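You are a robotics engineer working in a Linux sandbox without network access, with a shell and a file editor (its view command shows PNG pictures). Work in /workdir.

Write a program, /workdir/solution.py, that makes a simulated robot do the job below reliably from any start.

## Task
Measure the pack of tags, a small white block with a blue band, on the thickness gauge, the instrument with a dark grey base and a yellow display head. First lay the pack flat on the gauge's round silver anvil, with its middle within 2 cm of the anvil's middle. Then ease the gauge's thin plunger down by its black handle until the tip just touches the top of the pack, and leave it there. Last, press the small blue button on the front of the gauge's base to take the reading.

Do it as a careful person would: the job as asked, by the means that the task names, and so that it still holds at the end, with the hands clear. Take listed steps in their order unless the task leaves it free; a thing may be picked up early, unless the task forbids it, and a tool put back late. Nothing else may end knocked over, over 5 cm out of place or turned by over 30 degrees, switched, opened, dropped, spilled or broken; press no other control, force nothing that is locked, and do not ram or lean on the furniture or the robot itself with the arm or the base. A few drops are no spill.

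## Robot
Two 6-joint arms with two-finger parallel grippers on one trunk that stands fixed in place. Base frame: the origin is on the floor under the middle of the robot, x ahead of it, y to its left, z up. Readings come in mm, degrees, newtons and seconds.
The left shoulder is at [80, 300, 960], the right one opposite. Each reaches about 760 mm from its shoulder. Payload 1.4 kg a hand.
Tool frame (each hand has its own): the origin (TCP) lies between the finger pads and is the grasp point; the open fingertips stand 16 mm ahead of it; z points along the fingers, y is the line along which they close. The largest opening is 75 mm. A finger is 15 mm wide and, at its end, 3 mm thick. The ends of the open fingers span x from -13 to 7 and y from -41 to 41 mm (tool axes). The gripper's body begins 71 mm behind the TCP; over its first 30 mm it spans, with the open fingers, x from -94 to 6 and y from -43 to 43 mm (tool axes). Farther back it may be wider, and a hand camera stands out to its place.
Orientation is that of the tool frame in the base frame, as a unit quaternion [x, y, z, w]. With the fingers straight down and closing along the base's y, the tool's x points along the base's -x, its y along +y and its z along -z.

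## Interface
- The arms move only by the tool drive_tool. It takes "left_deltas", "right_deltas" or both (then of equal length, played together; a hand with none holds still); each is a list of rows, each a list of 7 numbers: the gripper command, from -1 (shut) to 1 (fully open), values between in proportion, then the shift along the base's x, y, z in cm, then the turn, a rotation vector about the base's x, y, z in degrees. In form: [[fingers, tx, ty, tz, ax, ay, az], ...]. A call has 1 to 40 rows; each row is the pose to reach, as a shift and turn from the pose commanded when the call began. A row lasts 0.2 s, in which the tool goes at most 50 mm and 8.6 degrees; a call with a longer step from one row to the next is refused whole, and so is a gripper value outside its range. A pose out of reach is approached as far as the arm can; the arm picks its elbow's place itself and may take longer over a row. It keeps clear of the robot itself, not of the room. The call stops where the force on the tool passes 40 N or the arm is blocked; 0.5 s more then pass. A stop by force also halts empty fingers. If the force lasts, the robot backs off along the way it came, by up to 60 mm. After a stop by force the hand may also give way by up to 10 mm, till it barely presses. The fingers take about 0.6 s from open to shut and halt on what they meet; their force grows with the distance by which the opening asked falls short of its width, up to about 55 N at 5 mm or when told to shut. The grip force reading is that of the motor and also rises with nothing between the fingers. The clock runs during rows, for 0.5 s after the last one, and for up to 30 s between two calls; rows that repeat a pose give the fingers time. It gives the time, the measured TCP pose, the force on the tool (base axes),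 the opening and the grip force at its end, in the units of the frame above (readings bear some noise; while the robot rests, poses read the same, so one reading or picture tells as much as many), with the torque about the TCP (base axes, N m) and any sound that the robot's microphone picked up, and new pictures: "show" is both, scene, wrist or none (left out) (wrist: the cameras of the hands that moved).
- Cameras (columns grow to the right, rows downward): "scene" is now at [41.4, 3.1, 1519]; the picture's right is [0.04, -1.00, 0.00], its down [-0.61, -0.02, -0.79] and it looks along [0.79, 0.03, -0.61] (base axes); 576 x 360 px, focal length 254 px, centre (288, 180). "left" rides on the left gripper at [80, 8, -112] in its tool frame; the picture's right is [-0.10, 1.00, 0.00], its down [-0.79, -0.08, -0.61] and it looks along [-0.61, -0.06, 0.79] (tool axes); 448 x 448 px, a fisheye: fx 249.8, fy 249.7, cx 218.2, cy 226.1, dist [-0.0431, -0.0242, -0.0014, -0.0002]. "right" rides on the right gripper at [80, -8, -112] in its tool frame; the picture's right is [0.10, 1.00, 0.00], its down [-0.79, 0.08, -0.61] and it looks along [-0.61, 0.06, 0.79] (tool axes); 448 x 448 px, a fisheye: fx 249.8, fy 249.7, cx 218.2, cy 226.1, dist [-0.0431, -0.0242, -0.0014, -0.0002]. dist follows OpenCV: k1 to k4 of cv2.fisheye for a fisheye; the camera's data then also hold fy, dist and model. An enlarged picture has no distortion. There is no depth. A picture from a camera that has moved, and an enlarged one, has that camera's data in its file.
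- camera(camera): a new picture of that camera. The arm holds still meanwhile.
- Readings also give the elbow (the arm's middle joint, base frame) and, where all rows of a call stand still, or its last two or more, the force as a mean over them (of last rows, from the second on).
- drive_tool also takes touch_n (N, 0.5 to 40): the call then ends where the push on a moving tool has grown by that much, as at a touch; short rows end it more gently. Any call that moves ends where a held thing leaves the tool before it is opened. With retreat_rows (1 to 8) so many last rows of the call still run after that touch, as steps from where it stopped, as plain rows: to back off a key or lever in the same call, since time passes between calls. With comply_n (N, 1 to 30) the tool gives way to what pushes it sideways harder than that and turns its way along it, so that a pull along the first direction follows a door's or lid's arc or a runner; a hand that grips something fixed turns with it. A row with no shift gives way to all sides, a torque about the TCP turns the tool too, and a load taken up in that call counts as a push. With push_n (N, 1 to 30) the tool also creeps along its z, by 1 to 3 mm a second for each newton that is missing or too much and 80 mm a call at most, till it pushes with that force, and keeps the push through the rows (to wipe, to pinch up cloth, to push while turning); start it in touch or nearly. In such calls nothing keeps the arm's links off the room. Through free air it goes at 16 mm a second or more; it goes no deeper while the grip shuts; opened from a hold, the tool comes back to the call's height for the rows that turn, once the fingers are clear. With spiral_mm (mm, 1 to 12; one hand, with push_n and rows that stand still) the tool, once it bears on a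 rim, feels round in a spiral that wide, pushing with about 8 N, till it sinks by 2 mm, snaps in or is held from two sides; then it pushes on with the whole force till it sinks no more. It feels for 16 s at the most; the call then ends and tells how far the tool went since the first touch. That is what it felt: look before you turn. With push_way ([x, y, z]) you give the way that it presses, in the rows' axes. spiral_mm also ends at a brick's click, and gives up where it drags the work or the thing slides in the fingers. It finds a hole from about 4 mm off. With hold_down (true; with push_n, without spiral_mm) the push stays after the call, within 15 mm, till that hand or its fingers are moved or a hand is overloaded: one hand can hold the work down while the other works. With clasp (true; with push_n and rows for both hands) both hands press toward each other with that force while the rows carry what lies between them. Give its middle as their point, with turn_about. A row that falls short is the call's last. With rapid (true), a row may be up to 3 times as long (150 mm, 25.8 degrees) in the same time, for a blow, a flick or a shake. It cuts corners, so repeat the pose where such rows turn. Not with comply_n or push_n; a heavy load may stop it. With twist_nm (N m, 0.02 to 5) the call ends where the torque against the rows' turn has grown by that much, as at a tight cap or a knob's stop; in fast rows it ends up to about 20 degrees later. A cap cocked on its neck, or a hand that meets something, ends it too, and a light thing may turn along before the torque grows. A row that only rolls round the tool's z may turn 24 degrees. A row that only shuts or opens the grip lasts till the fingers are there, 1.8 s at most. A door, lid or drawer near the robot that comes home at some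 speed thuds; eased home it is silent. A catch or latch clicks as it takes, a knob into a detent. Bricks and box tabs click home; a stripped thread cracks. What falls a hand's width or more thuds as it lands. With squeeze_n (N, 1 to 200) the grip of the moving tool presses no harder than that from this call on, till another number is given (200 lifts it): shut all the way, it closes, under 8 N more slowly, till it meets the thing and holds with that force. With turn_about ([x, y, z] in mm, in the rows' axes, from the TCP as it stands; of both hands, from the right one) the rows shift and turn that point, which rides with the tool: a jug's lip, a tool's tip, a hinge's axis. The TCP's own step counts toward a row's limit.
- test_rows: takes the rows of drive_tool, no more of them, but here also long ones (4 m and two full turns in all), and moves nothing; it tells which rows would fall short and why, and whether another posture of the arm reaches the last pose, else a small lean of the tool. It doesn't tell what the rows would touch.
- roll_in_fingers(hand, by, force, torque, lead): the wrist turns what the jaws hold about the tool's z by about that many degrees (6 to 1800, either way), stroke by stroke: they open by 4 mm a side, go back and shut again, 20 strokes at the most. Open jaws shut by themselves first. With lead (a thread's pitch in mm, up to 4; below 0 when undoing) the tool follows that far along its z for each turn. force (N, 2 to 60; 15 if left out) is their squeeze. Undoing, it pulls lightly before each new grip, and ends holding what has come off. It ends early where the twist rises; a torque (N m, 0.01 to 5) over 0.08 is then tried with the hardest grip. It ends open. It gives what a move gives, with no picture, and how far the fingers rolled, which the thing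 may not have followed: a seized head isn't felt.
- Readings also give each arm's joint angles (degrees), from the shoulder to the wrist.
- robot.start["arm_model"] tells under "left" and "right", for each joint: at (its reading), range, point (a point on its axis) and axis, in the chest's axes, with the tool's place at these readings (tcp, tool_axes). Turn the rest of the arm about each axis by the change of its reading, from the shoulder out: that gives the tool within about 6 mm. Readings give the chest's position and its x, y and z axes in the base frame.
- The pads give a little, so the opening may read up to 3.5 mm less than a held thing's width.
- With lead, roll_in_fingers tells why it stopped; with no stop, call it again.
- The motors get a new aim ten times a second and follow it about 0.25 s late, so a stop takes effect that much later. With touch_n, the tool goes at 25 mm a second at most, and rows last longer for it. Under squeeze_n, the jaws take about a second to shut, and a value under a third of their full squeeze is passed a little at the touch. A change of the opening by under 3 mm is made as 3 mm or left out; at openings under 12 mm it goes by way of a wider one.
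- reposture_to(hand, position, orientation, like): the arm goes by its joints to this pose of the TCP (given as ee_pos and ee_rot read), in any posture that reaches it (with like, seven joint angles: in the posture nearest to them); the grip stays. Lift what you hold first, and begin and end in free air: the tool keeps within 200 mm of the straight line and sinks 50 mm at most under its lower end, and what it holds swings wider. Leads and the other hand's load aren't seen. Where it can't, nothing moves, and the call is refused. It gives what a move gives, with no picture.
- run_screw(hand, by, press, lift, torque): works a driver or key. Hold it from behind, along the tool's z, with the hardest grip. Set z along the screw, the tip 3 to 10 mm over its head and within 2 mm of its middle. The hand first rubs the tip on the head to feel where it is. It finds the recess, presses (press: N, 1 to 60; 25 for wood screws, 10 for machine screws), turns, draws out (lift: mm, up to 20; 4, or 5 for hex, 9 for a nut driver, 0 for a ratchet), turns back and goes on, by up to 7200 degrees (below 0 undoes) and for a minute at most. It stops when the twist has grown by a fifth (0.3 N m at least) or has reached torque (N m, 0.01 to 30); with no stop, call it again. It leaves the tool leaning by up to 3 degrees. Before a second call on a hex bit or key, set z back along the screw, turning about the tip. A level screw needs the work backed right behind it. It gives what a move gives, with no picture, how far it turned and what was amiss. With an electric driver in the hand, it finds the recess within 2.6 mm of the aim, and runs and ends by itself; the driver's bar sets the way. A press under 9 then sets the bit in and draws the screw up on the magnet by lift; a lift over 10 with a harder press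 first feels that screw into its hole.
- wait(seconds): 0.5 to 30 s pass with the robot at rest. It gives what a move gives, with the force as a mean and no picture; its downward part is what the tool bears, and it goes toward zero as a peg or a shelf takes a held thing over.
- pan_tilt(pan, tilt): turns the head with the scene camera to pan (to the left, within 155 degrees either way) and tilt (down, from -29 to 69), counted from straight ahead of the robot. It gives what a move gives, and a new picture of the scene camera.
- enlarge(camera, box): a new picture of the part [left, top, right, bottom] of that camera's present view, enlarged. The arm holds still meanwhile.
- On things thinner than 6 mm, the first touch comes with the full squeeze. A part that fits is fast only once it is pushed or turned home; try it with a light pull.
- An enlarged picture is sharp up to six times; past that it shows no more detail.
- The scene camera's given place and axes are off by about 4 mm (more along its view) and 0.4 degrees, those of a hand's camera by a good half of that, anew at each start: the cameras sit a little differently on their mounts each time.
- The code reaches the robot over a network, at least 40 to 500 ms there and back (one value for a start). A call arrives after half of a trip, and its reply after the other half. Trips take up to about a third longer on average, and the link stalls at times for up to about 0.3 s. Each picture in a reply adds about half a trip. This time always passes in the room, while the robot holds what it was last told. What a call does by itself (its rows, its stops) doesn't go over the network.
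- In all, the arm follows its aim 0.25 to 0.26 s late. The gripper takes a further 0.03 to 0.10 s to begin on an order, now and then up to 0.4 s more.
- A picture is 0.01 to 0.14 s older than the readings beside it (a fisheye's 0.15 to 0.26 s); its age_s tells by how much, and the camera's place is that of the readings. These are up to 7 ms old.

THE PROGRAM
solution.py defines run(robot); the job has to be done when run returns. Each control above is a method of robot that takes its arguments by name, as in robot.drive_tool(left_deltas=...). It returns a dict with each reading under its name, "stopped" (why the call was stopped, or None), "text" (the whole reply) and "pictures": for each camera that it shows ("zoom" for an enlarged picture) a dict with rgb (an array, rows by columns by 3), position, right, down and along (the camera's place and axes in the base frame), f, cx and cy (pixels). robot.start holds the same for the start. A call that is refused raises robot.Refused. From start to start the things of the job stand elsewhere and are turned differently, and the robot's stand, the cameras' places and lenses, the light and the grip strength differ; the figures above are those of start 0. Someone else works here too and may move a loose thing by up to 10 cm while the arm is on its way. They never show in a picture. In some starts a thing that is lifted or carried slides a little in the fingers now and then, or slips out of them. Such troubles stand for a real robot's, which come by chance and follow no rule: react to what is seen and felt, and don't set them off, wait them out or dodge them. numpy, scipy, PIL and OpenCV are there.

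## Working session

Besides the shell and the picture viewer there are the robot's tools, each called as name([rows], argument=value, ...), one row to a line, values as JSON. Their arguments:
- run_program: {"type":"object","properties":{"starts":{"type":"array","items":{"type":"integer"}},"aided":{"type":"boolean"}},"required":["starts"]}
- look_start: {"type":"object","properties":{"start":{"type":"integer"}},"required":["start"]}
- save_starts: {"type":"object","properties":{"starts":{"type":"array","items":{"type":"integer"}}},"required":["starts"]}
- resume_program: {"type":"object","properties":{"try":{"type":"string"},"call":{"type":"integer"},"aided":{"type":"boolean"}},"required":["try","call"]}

Start 0 reads:
time: 0.0
left_ee_pos: [398.7, 299.6, 886.3]
left_ee_rot: [0.004, 1.0, 0.004, 0.004]
left_wrist_force: [-0.1, 0.3, 0.0]
left_wrist_torque: [-0.01, 0.01, 0.0]
left_grip_width: 75.0
left_grasp_force: 0.1
left_joint angles: [0.3, 26.6, 0.0, 93.1, 59.9, 90.4, -0.2]
left_elbow: [197.9, 299.0, 1196.1]
right_ee_pos: [396.7, -300.5, 884.8]
right_ee_rot: [0.0, 1.0, 0.004, 0.0]
right_wrist_force: [-0.7, -1.0, -0.1]
right_wrist_torque: [-0.01, -0.05, 0.01]
right_grip_width: 75.0
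right_grasp_force: 0.1
right_joint angles: [-0.3, 26.7, 0.0, 93.3, 60.0, 89.6, -0.3]
right_elbow: [198.9, -301.2, 1196.3]
chest position: [-0.1, -0.0, 960.1]
chest axes: [[1.0, 0.0, 0.0], [0.0, 1.0, 0.0], [0.0, 0.0, 1.0]]
head pan, tilt: [2.0, 37.7]
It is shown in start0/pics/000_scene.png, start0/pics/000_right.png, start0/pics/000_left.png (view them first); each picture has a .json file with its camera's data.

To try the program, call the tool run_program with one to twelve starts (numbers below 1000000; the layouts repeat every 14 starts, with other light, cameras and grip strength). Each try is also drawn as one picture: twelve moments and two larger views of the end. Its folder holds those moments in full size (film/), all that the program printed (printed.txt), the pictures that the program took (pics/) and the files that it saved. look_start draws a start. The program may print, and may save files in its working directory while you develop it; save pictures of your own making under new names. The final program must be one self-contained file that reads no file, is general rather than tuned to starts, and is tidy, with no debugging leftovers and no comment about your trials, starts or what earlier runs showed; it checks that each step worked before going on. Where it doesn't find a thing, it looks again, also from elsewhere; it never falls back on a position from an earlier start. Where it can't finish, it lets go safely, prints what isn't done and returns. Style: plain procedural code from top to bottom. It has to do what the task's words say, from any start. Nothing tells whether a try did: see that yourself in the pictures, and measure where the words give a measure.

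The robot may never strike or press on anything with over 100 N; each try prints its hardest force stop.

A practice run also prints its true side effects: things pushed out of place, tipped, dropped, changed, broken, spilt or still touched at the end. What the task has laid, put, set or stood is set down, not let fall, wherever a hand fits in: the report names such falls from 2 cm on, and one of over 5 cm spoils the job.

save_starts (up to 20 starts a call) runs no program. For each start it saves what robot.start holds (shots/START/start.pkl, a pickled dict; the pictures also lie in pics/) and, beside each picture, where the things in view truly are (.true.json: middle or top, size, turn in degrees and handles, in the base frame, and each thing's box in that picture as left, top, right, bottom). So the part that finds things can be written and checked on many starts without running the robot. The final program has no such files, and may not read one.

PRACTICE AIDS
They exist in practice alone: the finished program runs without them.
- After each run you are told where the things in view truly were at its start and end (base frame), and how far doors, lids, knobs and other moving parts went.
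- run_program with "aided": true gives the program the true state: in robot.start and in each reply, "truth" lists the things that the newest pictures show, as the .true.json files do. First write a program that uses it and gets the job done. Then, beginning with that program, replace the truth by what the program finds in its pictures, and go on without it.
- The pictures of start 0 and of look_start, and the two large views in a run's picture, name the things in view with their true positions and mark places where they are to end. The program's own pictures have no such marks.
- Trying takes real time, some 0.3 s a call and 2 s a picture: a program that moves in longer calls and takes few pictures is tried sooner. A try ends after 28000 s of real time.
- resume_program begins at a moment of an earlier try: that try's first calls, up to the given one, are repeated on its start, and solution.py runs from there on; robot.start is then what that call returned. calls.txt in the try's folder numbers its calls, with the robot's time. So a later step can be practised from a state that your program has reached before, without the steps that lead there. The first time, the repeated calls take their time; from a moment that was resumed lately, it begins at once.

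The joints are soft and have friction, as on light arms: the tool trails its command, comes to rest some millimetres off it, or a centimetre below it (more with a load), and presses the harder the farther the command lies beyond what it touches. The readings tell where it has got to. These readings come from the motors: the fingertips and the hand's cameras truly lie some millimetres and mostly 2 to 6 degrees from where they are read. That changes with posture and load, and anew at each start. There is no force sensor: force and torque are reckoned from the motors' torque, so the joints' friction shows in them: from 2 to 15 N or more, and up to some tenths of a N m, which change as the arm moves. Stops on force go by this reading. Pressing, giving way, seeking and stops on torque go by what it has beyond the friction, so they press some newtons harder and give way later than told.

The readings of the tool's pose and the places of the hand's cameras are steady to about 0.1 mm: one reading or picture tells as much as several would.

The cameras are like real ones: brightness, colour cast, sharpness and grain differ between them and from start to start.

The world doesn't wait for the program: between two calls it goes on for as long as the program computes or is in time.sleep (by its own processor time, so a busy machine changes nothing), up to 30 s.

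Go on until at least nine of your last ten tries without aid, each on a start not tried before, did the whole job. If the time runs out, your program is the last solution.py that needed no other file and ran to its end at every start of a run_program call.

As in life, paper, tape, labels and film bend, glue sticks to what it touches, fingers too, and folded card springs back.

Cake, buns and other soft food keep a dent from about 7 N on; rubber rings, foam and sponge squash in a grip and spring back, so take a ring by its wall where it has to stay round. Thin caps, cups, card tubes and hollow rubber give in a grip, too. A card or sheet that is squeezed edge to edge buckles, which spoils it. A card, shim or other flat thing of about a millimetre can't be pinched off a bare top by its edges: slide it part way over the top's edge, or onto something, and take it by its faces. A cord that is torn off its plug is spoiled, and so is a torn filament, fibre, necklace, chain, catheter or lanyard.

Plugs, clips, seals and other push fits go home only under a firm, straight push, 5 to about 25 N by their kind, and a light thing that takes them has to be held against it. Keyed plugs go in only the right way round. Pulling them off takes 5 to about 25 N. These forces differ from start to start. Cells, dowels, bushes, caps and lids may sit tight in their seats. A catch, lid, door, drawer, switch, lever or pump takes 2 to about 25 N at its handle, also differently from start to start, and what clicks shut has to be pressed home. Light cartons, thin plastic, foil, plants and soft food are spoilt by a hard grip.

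```bash
cd /workdir; ls -laR . | head -50; cat start0/pics/*.json; nproc; python3 -c "import cv2, scipy, numpy; print(cv2.__version__, scipy.__version__, numpy.__version__)"; pip list 2>/dev/null
```

```text
.:
total 16
drwxr-xr-x  4 agent agent 4096 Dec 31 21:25 .
drwxr-xr-x 22 root  root  4096 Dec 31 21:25 ..
drwxr-xr-x  2 agent agent 4096 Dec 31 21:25 pics
drwxr-xr-x  3 agent agent 4096 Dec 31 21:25 start0

./pics:
total 8
drwxr-xr-x 2 agent agent 4096 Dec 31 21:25 .
drwxr-xr-x 4 agent agent 4096 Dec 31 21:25 ..

./start0:
total 12
drwxr-xr-x 3 agent agent 4096 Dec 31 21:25 .
drwxr-xr-x 4 agent agent 4096 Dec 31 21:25 ..
drwxr-xr-x 2 agent agent 4096 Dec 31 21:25 pics

./start0/pics:
total 836
drwxr-xr-x 2 agent agent   4096 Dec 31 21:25 .
drwxr-xr-x 3 agent agent   4096 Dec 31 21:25 ..
-rw-r--r-- 1 agent agent    275 Jan  1  1970 000_left.json
-rw-r--r-- 1 agent agent 262147 Jan  1  1970 000_left.png
-rw-r--r-- 1 agent agent    275 Jan  1  1970 000_right.json
-rw-r--r-- 1 agent agent 282439 Jan  1  1970 000_right.png
-rw-r--r-- 1 agent agent    192 Jan  1  1970 000_scene.json
-rw-r--r-- 1 agent agent 283433 Jan  1  1970 000_scene.png
{"position": [317.3, 307.2, 997.7], "right": [0.1065, 0.9943, 0.0078], "down": [0.7816, -0.0885, 0.6175], "along": [0.6146, -0.0597, -0.7866], "f": 249.8, "cx": 218.2, "cy": 226.1, "fy": 249.7, "dist": [-0.0431, -0.0242, -0.0014, -0.0002], "model": "fisheye", "age_s": 0.219}{"position": [317.6, -310.6, 996.9], "right": [-0.0969, 0.9953, 0.0078], "down": [0.7872, 0.0719, 0.6125], "along": [0.6091, 0.0655, -0.7904], "f": 249.8, "cx": 218.2, "cy": 226.1, "fy": 249.7, "dist": [-0.0431, -0.0242, -0.0014, -0.0002], "model": "fisheye", "age_s": 0.185}{"position": [41.4, 3.1, 1519.0], "right": [0.0357, -0.9994, 0.0], "down": [-0.6115, -0.0218,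 -0.791], "along": [0.7905, 0.0282, -0.6119], "f": 253.7, "cx": 288.0, "cy": 180.0, "age_s": 0.035}2
4.12.0 1.16.1 2.3.5
```

View /workdir/start0/pics/000_scene.png

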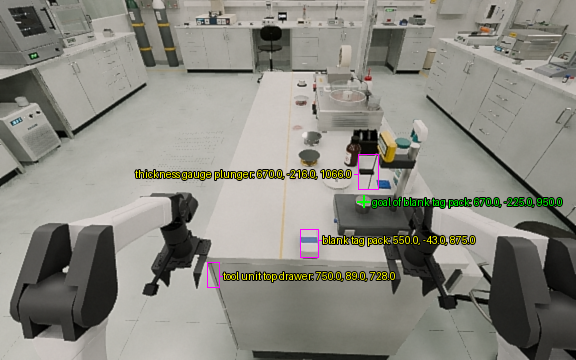

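View /workdir/start0/pics/000_right.png

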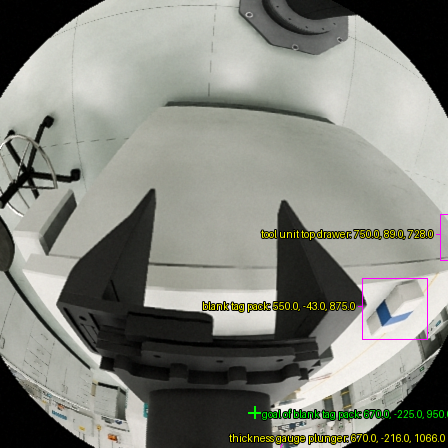

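View /workdir/start0/pics/000_left.png

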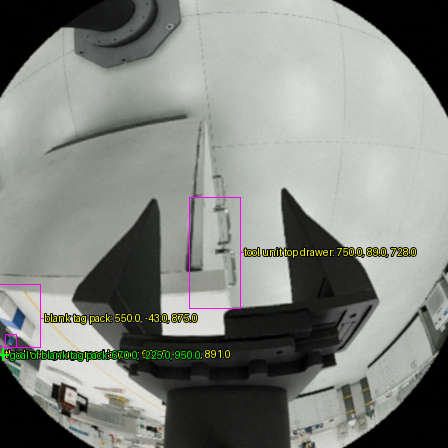

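save_starts(starts=[0,1,2,3,4,5,6,7,8,9,10,11,12,13])

```text
shots/0: start.pkl, pics/000_scene.true.json, pics/000_right.true.json, pics/000_left.true.json
shots/1: start.pkl, pics/000_scene.true.json, pics/000_right.true.json, pics/000_left.true.json
shots/2: start.pkl, pics/000_scene.true.json, pics/000_right.true.json, pics/000_left.true.json
shots/3: start.pkl, pics/000_scene.true.json, pics/000_right.true.json, pics/000_left.true.json
shots/4: start.pkl, pics/000_scene.true.json, pics/000_right.true.json, pics/000_left.true.json
shots/5: start.pkl, pics/000_scene.true.json, pics/000_right.true.json, pics/000_left.true.json
shots/6: start.pkl, pics/000_scene.true.json, pics/000_right.true.json, pics/000_left.true.json
shots/7: start.pkl, pics/000_scene.true.json, pics/000_right.true.json, pics/000_left.true.json
shots/8: start.pkl, pics/000_scene.true.json, pics/000_right.true.json, pics/000_left.true.json
shots/9: start.pkl, pics/000_scene.true.json, pics/000_right.true.json, pics/000_left.true.json
shots/10: start.pkl, pics/000_scene.true.json, pics/000_right.true.json, pics/000_left.true.json
shots/11: start.pkl, pics/000_scene.true.json, pics/000_right.true.json, pics/000_left.true.json
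shots/12: start.pkl, pics/000_scene.true.json, pics/000_right.true.json, pics/000_left.true.json
shots/13: start.pkl, pics/000_scene.true.json, pics/000_right.true.json, pics/000_left.true.json
```

```bash
cd /workdir; ls -R shots/0; cat shots/0/pics/000_scene.true.json; echo; python3 -c "
import pickle
s=pickle.load(open('shots/0/start.pkl','rb'))
for k,v in s.items():
    if k=='pictures':
        for c,p in v.items(): print(c,{a:(b if a!='rgb' else b.shape) for a,b in p.items()})
    else: print(k,':',v)
"
```

```text
shots/0:
pics
start.pkl

shots/0/pics:
000_left.json
000_left.png
000_left.true.json
000_right.json
000_right.png
000_right.true.json
000_scene.json
000_scene.png
000_scene.true.json
{"time_s": 0.0, "things": [{"name": "blank tag pack", "centre": [550.0, -43.0, 875.0], "size": [86.0, 54.0, 30.0], "yaw": -180.0, "tilt": 0, "foot_top_z": [860.0, 890.0], "box": [300, 229, 318, 257]}, {"name": "thickness gauge anvil", "top": [670.0, -225.0, 950.0], "size": [52.0, 52.0], "yaw": 90.0}, {"name": "thickness gauge plunger", "centre": [670.0, -216.0, 1066.0], "handles": [[670.0, -205.0, 1066.0]], "moves": "slides", "axis": [0.0, 0.0, -1.0], "now": 0.1, "shut_open": [0.0, 50.0], "box": [358, 154, 378, 189]}, {"name": "thickness gauge read button", "centre": [630.0, -133.0, 891.0], "handles": [[630.0, -129.0, 891.0]], "moves": "slides", "axis": [0.0, -1.0, 0.0], "now": -0.0, "shut_open": [0.0, 3.0]}, {"name": "tool unit top drawer", "centre": [750.0, 89.0, 728.0], "handles": [[750.0, 314.0, 753.0]], "moves": "slides", "axis": [0.0, 1.0, 0.0], "now": 0.0, "shut_open": [0.0, 408.0], "box": [207, 262, 219, 287]}]}
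stopped : None
text : time: 0.0
left_ee_pos: [398.7, 299.6, 886.3]
left_ee_rot: [0.004, 1.0, 0.004, 0.004]
left_wrist_force: [-0.1, 0.3, 0.0]
left_wrist_torque: [-0.01, 0.01, 0.0]
left_grip_width: 75.0
left_grasp_force: 0.1
left_joint angles: [0.3, 26.6, 0.0, 93.1, 59.9, 90.4, -0.2]
left_elbow: [197.9, 299.0, 1196.1]
right_ee_pos: [396.7, -300.5, 884.8]
right_ee_rot: [0.0, 1.0, 0.004, 0.0]
right_wrist_force: [-0.7, -1.0, -0.1]
right_wrist_torque: [-0.01, -0.05, 0.01]
right_grip_width: 75.0
right_grasp_force: 0.1
right_joint angles: [-0.3, 26.7, 0.0, 93.3, 60.0, 89.6, -0.3]
right_elbow: [198.9, -301.2, 1196.3]
chest position: [-0.1, -0.0, 960.1]
chest axes: [[1.0, 0.0, 0.0], [0.0, 1.0, 0.0], [0.0, 0.0, 1.0]]
head pan, tilt: [2.0, 37.7]
time : 0.0
left_ee_pos : [398.7, 299.6, 886.3]
left_ee_rot : [0.004, 1.0, 0.004, 0.004]
left_wrist_force : [-0.1, 0.3, 0.0]
left_wrist_torque : [-0.01, 0.01, 0.0]
left_grip_width : 75.0
left_grasp_force : 0.1
left_joint angles : [0.3, 26.6, 0.0, 93.1, 59.9, 90.4, -0.2]
left_elbow : [197.9, 299.0, 1196.1]
right_ee_pos : [396.7, -300.5, 884.8]
right_ee_rot : [0.0, 1.0, 0.004, 0.0]
right_wrist_force : [-0.7, -1.0, -0.1]
right_wrist_torque : [-0.01, -0.05, 0.01]
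right_grip_width : 75.0
right_grasp_force : 0.1
right_joint angles : [-0.3, 26.7, 0.0, 93.3, 60.0, 89.6, -0.3]
right_elbow : [198.9, -301.2, 1196.3]
chest position : [-0.1, -0.0, 960.1]
chest axes : [[1.0, 0.0, 0.0], [0.0, 1.0, 0.0], [0.0, 0.0, 1.0]]
head pan, tilt : [2.0, 37.7]
scene {'position': array([  41.4,    3.1, 1519. ]), 'right': array([ 0.0357, -0.9994,  0.    ]), 'down': array([-0.6115, -0.0218, -0.791 ]), 'along': array([ 0.7905,  0.0282, -0.6119]), 'f': 253.7, 'cx': 288.0, 'cy': 180.0, 'age_s': 0.035, 'rgb': (360, 576, 3)}
right {'position': array([ 317.6, -310.6,  996.9]), 'right': array([-0.0969,  0.9953,  0.0078]), 'down': array([0.7872, 0.0719, 0.6125]), 'along': array([ 0.6091,  0.0655, -0.7904]), 'f': 249.8, 'cx': 218.2, 'cy': 226.1, 'fy': 249.7, 'dist': array([-0.0431, -0.0242, -0.0014, -0.0002]), 'model': 'fisheye', 'age_s': 0.185, 'rgb': (448, 448, 3)}
left {'position': array([317.3, 307.2, 997.7]), 'right': array([0.1065, 0.9943, 0.0078]), 'down': array([ 0.7816, -0.0885,  0.6175]), 'along': array([ 0.6146, -0.0597, -0.7866]), 'f': 249.8, 'cx': 218.2, 'cy': 226.1, 'fy': 249.7, 'dist': array([-0.0431, -0.0242, -0.0014, -0.0002]), 'model': 'fisheye', 'age_s': 0.219, 'rgb': (448, 448, 3)}
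arm_model : {'left': {'at': [0.28, 26.59, 0.0, 93.08, 59.88, 90.41, -0.2], 'range': [[-148.0, 173.0], [-88.0, 118.0], [0.0, 0.0], [2.0, 175.0], [-88.0, 88.0], [2.0, 178.0], [-118.0, 118.0]], 'point': [[60.0, 300.0, -40.9], [80.0, 299.9, 0.0], [80.0, 299.9, 0.0], [198.2, 299.3, 236.1], [440.8, 298.1, 166.9], [480.8, 298.0, 93.2], [441.6, 298.4, 57.6]], 'axis': [[0.0, 0.0, -1.0], [0.0048, 1.0, 0.0], [0.0, 0.0, 0.0], [0.0048, 1.0, 0.0], [0.0048, 1.0, 0.0], [1.0, -0.0048, 0.0079], [-0.0079, -0.0071, 0.9999]], 'slides': [False, False, False, False, False, False, False], 'tcp': [398.7, 299.7, -73.7], 'tool_axes': [[-0.9999, 0.0084, -0.0078], [0.0083, 0.9999, 0.0072], [0.0079, 0.0071, -0.9999]]}, 'right': {'at': [-0.27, 26.74, 0.0, 93.3, 59.96, 89.55, -0.29], 'range': [[-148.0, 173.0], [-88.0, 118.0], [0.0, 0.0], [2.0, 175.0], [-88.0, 88.0], [2.0, 178.0], [-118.0, 118.0]], 'point': [[60.0, -300.0, -40.9], [80.0, -300.1, 0.0], [80.0, -300.1, 0.0], [198.8, -300.6, 235.8], [440.9, -301.8, 165.1], [480.4, -302.0, 91.1], [440.9, -301.5, 55.8]], 'axis': [[0.0, 0.0, 1.0], [0.0048, 1.0, 0.0], [0.0, 0.0, 0.0], [0.0048, 1.0, 0.0], [0.0048, 1.0, 0.0], [-1.0, 0.0048, -0.0001], [0.0001, 0.0078, -1.0]], 'slides': [False, False, False, False, False, False, False], 'tcp': [396.9, -300.5, -75.2], 'tool_axes': [[-1.0, -0.0002, -0.0001], [-0.0002, 1.0, 0.0078], [0.0001, 0.0078, -1.0]]}}
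```

```bash
cd /workdir; python3 -c "
import pickle,json,numpy as np,cv2
ims=[]
for i in range(14):
    s=pickle.load(open(f'shots/{i}/start.pkl','rb'))
    t=json.load(open(f'shots/{i}/pics/000_scene.true.json'))
    print(i, s['pictures']['scene']['position'], s['pictures']['scene']['f'], s['left_ee_pos'], s['right_ee_pos'], s.get('chest position'))
    for x in (t if isinstance(t,list) else t.items()): print('   ',x)
    im=s['pictures']['scene']['rgb'].copy()
    cv2.putText(im,str(i),(5,25),0,1,(255,0,0),2)
    ims.append(im)
ims.append(ims[0]*0)
g=np.vstack([np.hstack(ims[r*3:r*3+3]) for r in range(5)])
cv2.imwrite('all.png',g[...,::-1])
"
```

```text
0 [  41.4    3.1 1519. ] 253.7 [398.7, 299.6, 886.3] [396.7, -300.5, 884.8] [-0.1, -0.0, 960.1]
    ('time_s', 0.0)
    ('things', [{'name': 'blank tag pack', 'centre': [550.0, -43.0, 875.0], 'size': [86.0, 54.0, 30.0], 'yaw': -180.0, 'tilt': 0, 'foot_top_z': [860.0, 890.0], 'box': [300, 229, 318, 257]}, {'name': 'thickness gauge anvil', 'top': [670.0, -225.0, 950.0], 'size': [52.0, 52.0], 'yaw': 90.0}, {'name': 'thickness gauge plunger', 'centre': [670.0, -216.0, 1066.0], 'handles': [[670.0, -205.0, 1066.0]], 'moves': 'slides', 'axis': [0.0, 0.0, -1.0], 'now': 0.1, 'shut_open': [0.0, 50.0], 'box': [358, 154, 378, 189]}, {'name': 'thickness gauge read button', 'centre': [630.0, -133.0, 891.0], 'handles': [[630.0, -129.0, 891.0]], 'moves': 'slides', 'axis': [0.0, -1.0, 0.0], 'now': -0.0, 'shut_open': [0.0, 3.0]}, {'name': 'tool unit top drawer', 'centre': [750.0, 89.0, 728.0], 'handles': [[750.0, 314.0, 753.0]], 'moves': 'slides', 'axis': [0.0, 1.0, 0.0], 'now': 0.0, 'shut_open': [0.0, 408.0], 'box': [207, 262, 219, 287]}])
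1 [  42.3    3.8 1521.1] 217.8 [395.4, 301.0, 888.9] [398.4, -300.1, 885.3] [-0.1, -0.0, 960.1]
    ('time_s', 0.0)
    ('things', [{'name': 'blank tag pack', 'centre': [597.0, -28.0, 875.0], 'size': [86.0, 54.0, 30.0], 'yaw': -180.0, 'tilt': 0, 'foot_top_z': [860.0, 890.0], 'box': [296, 219, 311, 241]}, {'name': 'thickness gauge anvil', 'top': [620.0, -175.0, 950.0], 'size': [52.0, 52.0], 'yaw': 90.0}, {'name': 'thickness gauge plunger', 'centre': [620.0, -166.0, 1066.0], 'handles': [[620.0, -155.0, 1066.0]], 'moves': 'slides', 'axis': [0.0, 0.0, -1.0], 'now': 0.1, 'shut_open': [0.0, 50.0], 'box': [337, 172, 354, 203]}, {'name': 'thickness gauge read button', 'centre': [580.0, -83.0, 891.0], 'handles': [[580.0, -79.0, 891.0]], 'moves': 'slides', 'axis': [0.0, -1.0, 0.0], 'now': -0.0, 'shut_open': [0.0, 3.0]}, {'name': 'chip tray', 'centre': [770.0, -280.0, 864.0], 'size': [51.0, 51.0, 8.0], 'yaw': 175.0, 'tilt': 0, 'foot_top_z': [860.0, 868.0], 'box': [352, 198, 366, 207]}, {'name': 'tool unit top drawer', 'centre': [700.0, 139.0, 728.0], 'handles': [[700.0, 364.0, 753.0]], 'moves': 'slides', 'axis': [0.0, 1.0, 0.0], 'now': 0.0, 'shut_open': [0.0, 408.0], 'box': [202, 268, 214, 290]}, {'name': 'spray bottle', 'centre': [771.0, -350.0, 995.0], 'size': [111.0, 58.0, 270.0], 'yaw': 180.0, 'tilt': 0, 'foot_top_z': [860.0, 1130.0], 'box': [367, 144, 396, 212]}, {'name': 'wafer carrier', 'centre': [790.0, -90.0, 867.0], 'size': [118.0, 118.0, 15.0], 'yaw': 170.0, 'tilt': 0, 'foot_top_z': [860.0, 875.0], 'box': [303, 189, 329, 208]}])
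2 [  22.5  -33.8 1499.3] 228.0 [399.3, 301.6, 884.9] [397.0, -302.5, 884.4] [-0.1, 0.0, 960.0]
    ('time_s', 0.0)
    ('things', [{'name': 'blank tag pack', 'centre': [610.0, -18.0, 875.0], 'size': [86.0, 54.0, 30.0], 'yaw': -180.0, 'tilt': 0, 'foot_top_z': [860.0, 890.0], 'box': [201, 164, 223, 190]}, {'name': 'thickness gauge anvil', 'top': [670.0, -175.0, 950.0], 'size': [52.0, 52.0], 'yaw': 90.0}, {'name': 'thickness gauge plunger', 'centre': [670.0, -166.0, 1066.0], 'handles': [[670.0, -155.0, 1066.0]], 'moves': 'slides', 'axis': [0.0, 0.0, -1.0], 'now': 0.1, 'shut_open': [0.0, 50.0], 'box': [228, 91, 245, 127]}, {'name': 'thickness gauge read button', 'centre': [630.0, -83.0, 891.0], 'handles': [[630.0, -79.0, 891.0]], 'moves': 'slides', 'axis': [0.0, -1.0, 0.0], 'now': -0.0, 'shut_open': [0.0, 3.0]}, {'name': 'tool unit top drawer', 'centre': [750.0, 139.0, 728.0], 'handles': [[750.0, 364.0, 753.0]], 'moves': 'slides', 'axis': [0.0, 1.0, 0.0], 'now': 0.0, 'shut_open': [0.0, 408.0], 'box': [115, 248, 142, 264]}])
3 [  40.8  -13.9 1520.1] 254.0 [397.9, 303.4, 884.7] [396.5, -300.4, 884.3] [0.0, -0.1, 960.0]
    ('time_s', 0.0)
    ('things', [{'name': 'blank tag pack', 'centre': [526.0, -131.0, 875.0], 'size': [86.0, 54.0, 30.0], 'yaw': -180.0, 'tilt': 0, 'foot_top_z': [860.0, 890.0], 'box': [293, 236, 315, 266]}, {'name': 'thickness gauge anvil', 'top': [620.0, -275.0, 950.0], 'size': [52.0, 52.0], 'yaw': 90.0}, {'name': 'thickness gauge plunger', 'centre': [620.0, -266.0, 1066.0], 'handles': [[620.0, -255.0, 1066.0]], 'moves': 'slides', 'axis': [0.0, 0.0, -1.0], 'now': 0.1, 'shut_open': [0.0, 50.0], 'box': [334, 160, 352, 196]}, {'name': 'thickness gauge read button', 'centre': [580.0, -183.0, 891.0], 'handles': [[580.0, -179.0, 891.0]], 'moves': 'slides', 'axis':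 [0.0, -1.0, 0.0], 'now': -0.0, 'shut_open': [0.0, 3.0]}, {'name': 'wafer carrier', 'centre': [790.0, -277.0, 867.0], 'size': [118.0, 118.0, 15.0], 'yaw': 170.0, 'tilt': 0, 'foot_top_z': [860.0, 875.0], 'box': [311, 183, 341, 202]}, {'name': 'chip tray', 'centre': [770.0, -467.0, 864.0], 'size': [51.0, 51.0, 8.0], 'yaw': 175.0, 'tilt': 0, 'foot_top_z': [860.0, 868.0]}, {'name': 'tool unit top drawer', 'centre': [700.0, 39.0, 728.0], 'handles': [[700.0, 264.0, 753.0]], 'moves': 'slides', 'axis': [0.0, 1.0, 0.0], 'now': 0.0, 'shut_open': [0.0, 408.0], 'box': [184, 297, 199, 322]}, {'name': 'spray bottle', 'centre': [771.0, -537.0, 995.0], 'size': [111.0, 58.0, 270.0], 'yaw': 180.0, 'tilt': 0, 'foot_top_z': [860.0, 1130.0], 'box': [381, 125, 415, 194]}])
4 [  31.6   -4.5 1501.1] 289.0 [397.2, 300.9, 885.3] [397.1, -297.6, 884.4] [0.0, 0.1, 960.1]
    ('time_s', 0.0)
    ('things', [{'name': 'blank tag pack', 'centre': [490.0, -21.0, 875.0], 'size': [86.0, 54.0, 30.0], 'yaw': 180.0, 'tilt': 0, 'foot_top_z': [860.0, 890.0], 'box': [273, 182, 295, 214]}, {'name': 'thickness gauge anvil', 'top': [620.0, -225.0, 950.0], 'size': [52.0, 52.0], 'yaw': 90.0}, {'name': 'thickness gauge plunger', 'centre': [620.0, -216.0, 1066.0], 'handles': [[620.0, -205.0, 1066.0]], 'moves': 'slides', 'axis': [0.0, 0.0, -1.0], 'now': 0.1, 'shut_open': [0.0, 50.0], 'box': [347, 83, 371, 128]}, {'name': 'thickness gauge read button', 'centre': [580.0, -133.0, 891.0], 'handles': [[580.0, -129.0, 891.0]], 'moves': 'slides', 'axis': [0.0, -1.0, 0.0], 'now': -0.0, 'shut_open': [0.0, 3.0]}, {'name': 'chip tray', 'centre': [770.0, -318.0, 864.0], 'size': [51.0, 51.0, 8.0], 'yaw': 175.0, 'tilt': 0, 'foot_top_z': [860.0, 868.0], 'box': [360, 123, 377, 134]}, {'name': 'spray bottle', 'centre': [771.0, -388.0,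 995.0], 'size': [111.0, 58.0, 270.0], 'yaw': 180.0, 'tilt': 0, 'foot_top_z': [860.0, 1130.0], 'box': [379, 42, 422, 133]}, {'name': 'tool unit top drawer', 'centre': [700.0, 89.0, 728.0], 'handles': [[700.0, 314.0, 753.0]], 'moves': 'slides', 'axis': [0.0, 1.0, 0.0], 'now': 0.0, 'shut_open': [0.0, 408.0], 'box': [174, 224, 192, 249]}, {'name': 'wafer carrier', 'centre': [790.0, -128.0, 867.0], 'size': [118.0, 118.0, 15.0], 'yaw': 170.0, 'tilt': 0, 'foot_top_z': [860.0, 875.0], 'box': [294, 114, 329, 139]}])
5 [  32.9    6.8 1503.3] 248.9 [398.0, 299.3, 885.7] [397.4, -299.5, 884.5] [-0.2, -0.1, 959.8]
    ('time_s', 0.0)
    ('things', [{'name': 'blank tag pack', 'centre': [504.0, -35.0, 875.0], 'size': [86.0, 54.0, 30.0], 'yaw': -180.0, 'tilt': 0, 'foot_top_z': [860.0, 890.0], 'box': [306, 188, 325, 216]}, {'name': 'thickness gauge anvil', 'top': [620.0, -225.0, 950.0], 'size': [52.0, 52.0], 'yaw': 90.0}, {'name': 'thickness gauge plunger', 'centre': [620.0, -216.0, 1066.0], 'handles': [[620.0, -205.0, 1066.0]], 'moves': 'slides', 'axis': [0.0, 0.0, -1.0], 'now': 0.1, 'shut_open': [0.0, 50.0], 'box': [375, 113, 399, 151]}, {'name': 'thickness gauge read button', 'centre': [580.0, -133.0, 891.0], 'handles': [[580.0, -129.0, 891.0]], 'moves': 'slides', 'axis': [0.0, -1.0, 0.0], 'now': -0.0, 'shut_open': [0.0, 3.0]}, {'name': 'tool unit top drawer', 'centre': [700.0, 89.0, 728.0], 'handles': [[700.0, 314.0, 753.0]], 'moves': 'slides', 'axis': [0.0, 1.0, 0.0], 'now': 0.0, 'shut_open': [0.0, 408.0], 'box': [217, 217, 229, 239]}, {'name': 'chip tray', 'centre': [817.0, -360.0, 864.0], 'size': [51.0, 51.0, 8.0], 'yaw': 175.0, 'tilt': 0, 'foot_top_z': [860.0, 868.0], 'box': [392, 140, 407, 151]}, {'name': 'spray bottle', 'centre': [817.0, -430.0, 995.0], 'size': [111.0, 58.0,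 270.0], 'yaw': 180.0, 'tilt': 0, 'foot_top_z': [860.0, 1130.0], 'box': [409, 74, 457, 151]}])
6 [  39.3   21.2 1520.1] 218.4 [397.2, 297.5, 886.0] [397.1, -299.4, 885.2] [-0.2, -0.0, 959.9]
    ('time_s', 0.0)
    ('things', [{'name': 'blank tag pack', 'centre': [561.0, 42.0, 875.0], 'size': [86.0, 54.0, 30.0], 'yaw': -180.0, 'tilt': 0, 'foot_top_z': [860.0, 890.0], 'box': [308, 224, 326, 250]}, {'name': 'thickness gauge anvil', 'top': [620.0, -175.0, 950.0], 'size': [52.0, 52.0], 'yaw': 90.0}, {'name': 'thickness gauge plunger', 'centre': [620.0, -166.0, 1066.0], 'handles': [[620.0, -155.0, 1066.0]], 'moves': 'slides', 'axis': [0.0, 0.0, -1.0], 'now': 0.1, 'shut_open': [0.0, 50.0], 'box': [380, 180, 401, 212]}, {'name': 'thickness gauge read button', 'centre': [580.0, -83.0, 891.0], 'handles': [[580.0, -79.0, 891.0]], 'moves': 'slides', 'axis': [0.0, -1.0, 0.0], 'now': -0.0, 'shut_open': [0.0, 3.0]}, {'name': 'tool unit top drawer', 'centre': [700.0, 139.0, 728.0], 'handles': [[700.0, 364.0, 753.0]], 'moves': 'slides', 'axis': [0.0, 1.0, 0.0], 'now': 0.0, 'shut_open': [0.0, 408.0], 'box': [236, 253, 244, 275]}, {'name': 'chip tray', 'centre': [770.0, -363.0, 864.0], 'size': [51.0, 51.0, 8.0], 'yaw': 175.0, 'tilt': 0, 'foot_top_z': [860.0, 868.0], 'box': [414, 211, 430, 223]}, {'name': 'spray bottle', 'centre': [771.0, -433.0, 995.0], 'size': [111.0, 58.0, 270.0], 'yaw': 180.0, 'tilt': 0, 'foot_top_z': [860.0, 1130.0], 'box': [432, 157, 481, 223]}, {'name': 'wafer carrier', 'centre': [790.0, -173.0, 867.0], 'size': [118.0, 118.0, 15.0], 'yaw': 170.0, 'tilt': 0, 'foot_top_z': [860.0, 875.0], 'box': [359, 195, 388, 215]}])
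7 [  38.1    6.4 1512. ] 295.4 [397.7, 300.2, 886.2] [397.7, -299.6, 885.2] [-0.0, 0.0, 959.9]
    ('time_s', 0.0)
    ('things', [{'name': 'blank tag pack', 'centre': [580.0, -4.0, 875.0], 'size': [86.0, 54.0, 30.0], 'yaw': -180.0, 'tilt': 0, 'foot_top_z': [860.0, 890.0], 'box': [293, 207, 314, 237]}, {'name': 'thickness gauge anvil', 'top': [620.0, -175.0, 950.0], 'size': [52.0, 52.0], 'yaw': 90.0}, {'name': 'thickness gauge plunger', 'centre': [620.0, -166.0, 1066.0], 'handles': [[620.0, -155.0, 1066.0]], 'moves': 'slides', 'axis': [0.0, 0.0, -1.0], 'now': 0.1, 'shut_open': [0.0, 50.0], 'box': [362, 141, 386, 183]}, {'name': 'thickness gauge read button', 'centre': [580.0, -83.0, 891.0], 'handles': [[580.0, -79.0, 891.0]], 'moves': 'slides', 'axis': [0.0, -1.0, 0.0], 'now': -0.0, 'shut_open': [0.0, 3.0]}, {'name': 'tool unit top drawer', 'centre': [700.0, 139.0, 728.0], 'handles': [[700.0, 364.0, 753.0]], 'moves': 'slides', 'axis': [0.0, 1.0, 0.0], 'now': 0.0, 'shut_open': [0.0, 408.0], 'box': [178, 263, 193, 290]}, {'name': 'chip tray', 'centre': [770.0, -248.0, 864.0], 'size': [51.0, 51.0, 8.0], 'yaw': 175.0, 'tilt': 0, 'foot_top_z': [860.0, 868.0], 'box': [371, 177, 389, 189]}, {'name': 'spray bottle', 'centre': [773.0, -319.0, 996.0], 'size': [111.0, 58.0, 270.0], 'yaw': 180.0, 'tilt': 1, 'foot_top_z': [859.0, 1132.0], 'box': [392, 102, 435, 190]}])
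8 [  30.6    6.6 1499.8] 275.8 [399.4, 302.7, 885.8] [397.1, -302.6, 884.4] [0.0, -0.0, 960.1]
    ('time_s', 0.0)
    ('things', [{'name': 'blank tag pack', 'centre': [548.0, -17.0, 875.0], 'size': [86.0, 54.0, 30.0], 'yaw': -180.0, 'tilt': 0, 'foot_top_z': [860.0, 890.0], 'box': [299, 165, 320, 194]}, {'name': 'thickness gauge anvil', 'top': [620.0, -225.0, 950.0], 'size': [52.0, 52.0], 'yaw': 90.0}, {'name': 'thickness gauge plunger', 'centre': [620.0, -216.0, 1066.0], 'handles': [[620.0, -205.0, 1066.0]], 'moves': 'slides', 'axis': [0.0, 0.0, -1.0], 'now': 0.1, 'shut_open': [0.0, 50.0], 'box': [383, 92, 410, 135]}, {'name': 'thickness gauge read button', 'centre': [580.0, -133.0, 891.0], 'handles': [[580.0, -129.0, 891.0]], 'moves': 'slides', 'axis': [0.0, -1.0, 0.0], 'now': -0.0, 'shut_open': [0.0, 3.0]}, {'name': 'tool unit top drawer', 'centre': [700.0, 89.0, 728.0], 'handles': [[700.0, 314.0, 753.0]], 'moves': 'slides', 'axis': [0.0, 1.0, 0.0], 'now': 0.0, 'shut_open': [0.0, 408.0], 'box': [207, 208, 221, 232]}, {'name': 'chip tray', 'centre': [808.0, -360.0, 864.0], 'size': [51.0, 51.0, 8.0], 'yaw': 175.0, 'tilt': 0, 'foot_top_z': [860.0, 868.0], 'box': [402, 124, 419, 137]}, {'name': 'spray bottle', 'centre': [809.0, -430.0, 995.0], 'size': [111.0, 58.0, 270.0], 'yaw': 180.0, 'tilt': 0, 'foot_top_z': [860.0, 1130.0], 'box': [422, 49, 477, 136]}])
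9 [  33.6  -26.7 1511.5] 270.0 [396.6, 296.9, 884.4] [393.7, -297.3, 883.9] [0.1, 0.1, 960.1]
    ('time_s', 0.0)
    ('things', [{'name': 'blank tag pack', 'centre': [535.0, -55.0, 875.0], 'size': [86.0, 54.0, 30.0], 'yaw': -180.0, 'tilt': 0, 'foot_top_z': [860.0, 890.0], 'box': [227, 211, 252, 244]}, {'name': 'thickness gauge anvil', 'top': [620.0, -225.0, 950.0], 'size': [52.0, 52.0], 'yaw': 90.0}, {'name': 'thickness gauge plunger', 'centre': [620.0, -216.0, 1066.0], 'handles': [[620.0, -205.0, 1066.0]], 'moves': 'slides', 'axis': [0.0, 0.0, -1.0], 'now': 0.1, 'shut_open': [0.0, 50.0], 'box': [272, 126, 290, 165]}, {'name': 'thickness gauge read button', 'centre': [580.0, -133.0, 891.0], 'handles': [[580.0, -129.0, 891.0]], 'moves': 'slides', 'axis': [0.0, -1.0, 0.0], 'now': -0.0, 'shut_open': [0.0, 3.0]}, {'name': 'tool unit top drawer', 'centre': [700.0, 89.0, 728.0], 'handles': [[700.0, 314.0, 753.0]], 'moves': 'slides', 'axis': [0.0, 1.0, 0.0], 'now': 0.0, 'shut_open': [0.0, 408.0], 'box': [120, 296, 145, 319]}, {'name': 'wafer carrier', 'centre': [790.0, -217.0, 867.0], 'size': [118.0, 118.0, 15.0], 'yaw': 170.0, 'tilt': 0, 'foot_top_z': [860.0, 875.0], 'box': [253, 154, 285, 175]}, {'name': 'spray bottle', 'centre': [771.0, -477.0, 995.0], 'size': [111.0, 58.0, 270.0], 'yaw': 180.0, 'tilt': 0, 'foot_top_z': [860.0, 1130.0], 'box': [325, 84, 351, 156]}])
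10 [  28.8  -20.  1500.6] 260.2 [397.7, 297.5, 891.4] [398.3, -300.8, 885.0] [-0.0, 0.0, 960.1]
    ('time_s', 0.0)
    ('things', [{'name': 'blank tag pack', 'centre': [569.0, -73.0, 875.0], 'size': [86.0, 54.0, 30.0], 'yaw': -180.0, 'tilt': 0, 'foot_top_z': [860.0, 890.0], 'box': [248, 160, 270, 188]}, {'name': 'thickness gauge anvil', 'top': [620.0, -225.0, 950.0], 'size': [52.0, 52.0], 'yaw': 90.0}, {'name': 'thickness gauge plunger', 'centre': [620.0, -216.0, 1066.0], 'handles': [[620.0, -205.0, 1066.0]], 'moves': 'slides', 'axis': [0.0, 0.0, -1.0], 'now': 0.1, 'shut_open': [0.0, 50.0], 'box': [290, 84, 308, 124]}, {'name': 'thickness gauge read button', 'centre': [580.0, -133.0, 891.0], 'handles': [[580.0, -129.0, 891.0]], 'moves': 'slides', 'axis': [0.0, -1.0, 0.0], 'now': -0.0, 'shut_open': [0.0, 3.0]}, {'name': 'wafer carrier', 'centre': [790.0, -224.0, 867.0], 'size': [118.0, 118.0, 15.0], 'yaw': 170.0, 'tilt': 0, 'foot_top_z': [860.0, 875.0], 'box': [272, 114, 303, 134]}, {'name': 'tool unit top drawer', 'centre': [700.0, 89.0, 728.0], 'handles': [[700.0, 314.0, 753.0]], 'moves': 'slides', 'axis': [0.0, 1.0, 0.0], 'now': 0.0, 'shut_open': [0.0, 408.0], 'box': [147, 238, 169, 260]}, {'name': 'spray bottle', 'centre': [771.0, -484.0, 995.0], 'size': [111.0, 58.0, 270.0], 'yaw': 180.0, 'tilt': 0, 'foot_top_z': [860.0, 1130.0], 'box': [344, 41, 376, 110]}])
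11 [  39.1    3.2 1513.8] 214.6 [393.2, 299.7, 887.7] [397.1, -297.3, 884.2] [0.1, -0.1, 959.8]
    ('time_s', 0.0)
    ('things', [{'name': 'blank tag pack', 'centre': [542.0, -67.0, 875.0], 'size': [86.0, 54.0, 30.0], 'yaw': -180.0, 'tilt': 0, 'foot_top_z': [860.0, 890.0], 'box': [304, 211, 320, 234]}, {'name': 'thickness gauge anvil', 'top': [620.0, -225.0, 950.0], 'size': [52.0, 52.0], 'yaw': 90.0}, {'name': 'thickness gauge plunger', 'centre': [620.0, -216.0, 1066.0], 'handles': [[620.0, -205.0, 1066.0]], 'moves': 'slides', 'axis': [0.0, 0.0, -1.0], 'now': 0.1, 'shut_open': [0.0, 50.0], 'box': [350, 153, 368, 184]}, {'name': 'thickness gauge read button', 'centre': [580.0, -133.0, 891.0], 'handles': [[580.0, -129.0, 891.0]], 'moves': 'slides', 'axis': [0.0, -1.0, 0.0], 'now': -0.0, 'shut_open': [0.0, 3.0]}, {'name': 'tool unit top drawer', 'centre': [700.0, 89.0, 728.0], 'handles': [[700.0, 314.0, 753.0]], 'moves': 'slides', 'axis': [0.0, 1.0, 0.0], 'now': 0.0, 'shut_open': [0.0, 408.0], 'box': [216, 249, 227, 268]}, {'name': 'chip tray', 'centre': [808.0, -360.0, 864.0], 'size': [51.0, 51.0, 8.0], 'yaw': 175.0, 'tilt': 0, 'foot_top_z': [860.0, 868.0], 'box': [366, 174, 379, 183]}, {'name': 'spray bottle', 'centre': [808.0, -430.0, 995.0], 'size': [111.0, 58.0, 270.0], 'yaw': 180.0, 'tilt': 0, 'foot_top_z': [860.0, 1130.0], 'box': [380, 120, 414, 183]}, {'name': 'wafer carrier', 'centre': [828.0, -170.0, 867.0], 'size': [118.0, 118.0, 15.0], 'yaw': 170.0, 'tilt': 0, 'foot_top_z': [860.0, 875.0], 'box': [318, 166, 343, 184]}])
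12 [  37.4   11.4 1511.8] 265.9 [396.8, 300.0, 886.4] [397.1, -300.3, 885.4] [-0.1, 0.0, 960.1]
    ('time_s', 0.0)
    ('things', [{'name': 'blank tag pack', 'centre': [584.0, -10.0, 875.0], 'size': [86.0, 54.0, 30.0], 'yaw': -180.0, 'tilt': 0, 'foot_top_z': [860.0, 890.0], 'box': [307, 202, 326, 230]}, {'name': 'thickness gauge anvil', 'top': [620.0, -175.0, 950.0], 'size': [52.0, 52.0], 'yaw': 90.0}, {'name': 'thickness gauge plunger', 'centre': [620.0, -166.0, 1066.0], 'handles': [[620.0, -155.0, 1066.0]], 'moves': 'slides', 'axis': [0.0, 0.0, -1.0], 'now': 0.1, 'shut_open': [0.0, 50.0], 'box': [371, 145, 394, 184]}, {'name': 'thickness gauge read button', 'centre': [580.0, -83.0, 891.0], 'handles': [[580.0, -79.0, 891.0]], 'moves': 'slides', 'axis': [0.0, -1.0, 0.0], 'now': -0.0, 'shut_open': [0.0, 3.0]}, {'name': 'tool unit top drawer', 'centre': [700.0, 139.0, 728.0], 'handles': [[700.0, 364.0, 753.0]], 'moves': 'slides', 'axis': [0.0, 1.0, 0.0], 'now': 0.0, 'shut_open': [0.0, 408.0], 'box': [201, 247, 214, 272]}, {'name': 'chip tray', 'centre': [809.0, -310.0, 864.0], 'size': [51.0, 51.0, 8.0], 'yaw': 175.0, 'tilt': 0, 'foot_top_z': [860.0, 868.0], 'box': [394, 173, 410, 185]}, {'name': 'spray bottle', 'centre': [810.0, -380.0, 995.0], 'size': [111.0, 58.0, 270.0], 'yaw': 180.0, 'tilt': 0, 'foot_top_z': [860.0, 1130.0], 'box': [413, 107, 459, 191]}])
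13 [  38.4  -12.9 1514.4] 226.2 [398.5, 299.2, 886.5] [398.7, -300.6, 884.8] [0.1, 0.0, 960.0]
    ('time_s', 0.0)
    ('things', [{'name': 'blank tag pack', 'centre': [564.0, -55.0, 875.0], 'size': [86.0, 54.0, 30.0], 'yaw': -180.0, 'tilt': 0, 'foot_top_z': [860.0, 890.0], 'box': [270, 208, 288, 233]}, {'name': 'thickness gauge anvil', 'top': [620.0, -275.0, 950.0], 'size': [52.0, 52.0], 'yaw': 90.0}, {'name': 'thickness gauge plunger', 'centre': [620.0, -266.0, 1066.0], 'handles': [[620.0, -255.0, 1066.0]], 'moves': 'slides', 'axis': [0.0, 0.0, -1.0], 'now': 0.1, 'shut_open': [0.0, 50.0], 'box': [330, 145, 346, 178]}, {'name': 'thickness gauge read button', 'centre': [580.0, -183.0, 891.0], 'handles': [[580.0, -179.0, 891.0]], 'moves': 'slides', 'axis': [0.0, -1.0, 0.0], 'now': -0.0, 'shut_open': [0.0, 3.0]}, {'name': 'chip tray', 'centre': [770.0, -376.0, 864.0], 'size': [51.0, 51.0, 8.0], 'yaw': 175.0, 'tilt': 0, 'foot_top_z': [860.0, 868.0], 'box': [338, 173, 351, 182]}, {'name': 'spray bottle', 'centre': [771.0, -446.0, 995.0], 'size': [111.0, 58.0, 270.0], 'yaw': 180.0, 'tilt': 0, 'foot_top_z': [860.0, 1130.0], 'box': [352, 115, 381, 173]}, {'name': 'wafer carrier', 'centre': [790.0, -186.0, 867.0], 'size': [118.0, 118.0, 15.0], 'yaw': 170.0, 'tilt': 0, 'foot_top_z': [860.0, 875.0], 'box': [289, 169, 316, 188]}, {'name': 'tool unit top drawer', 'centre': [700.0, 39.0, 728.0], 'handles': [[700.0, 264.0, 753.0]], 'moves': 'slides', 'axis': [0.0, 1.0, 0.0], 'now': 0.0, 'shut_open': [0.0, 408.0], 'box': [196, 267, 210, 288]}])
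```

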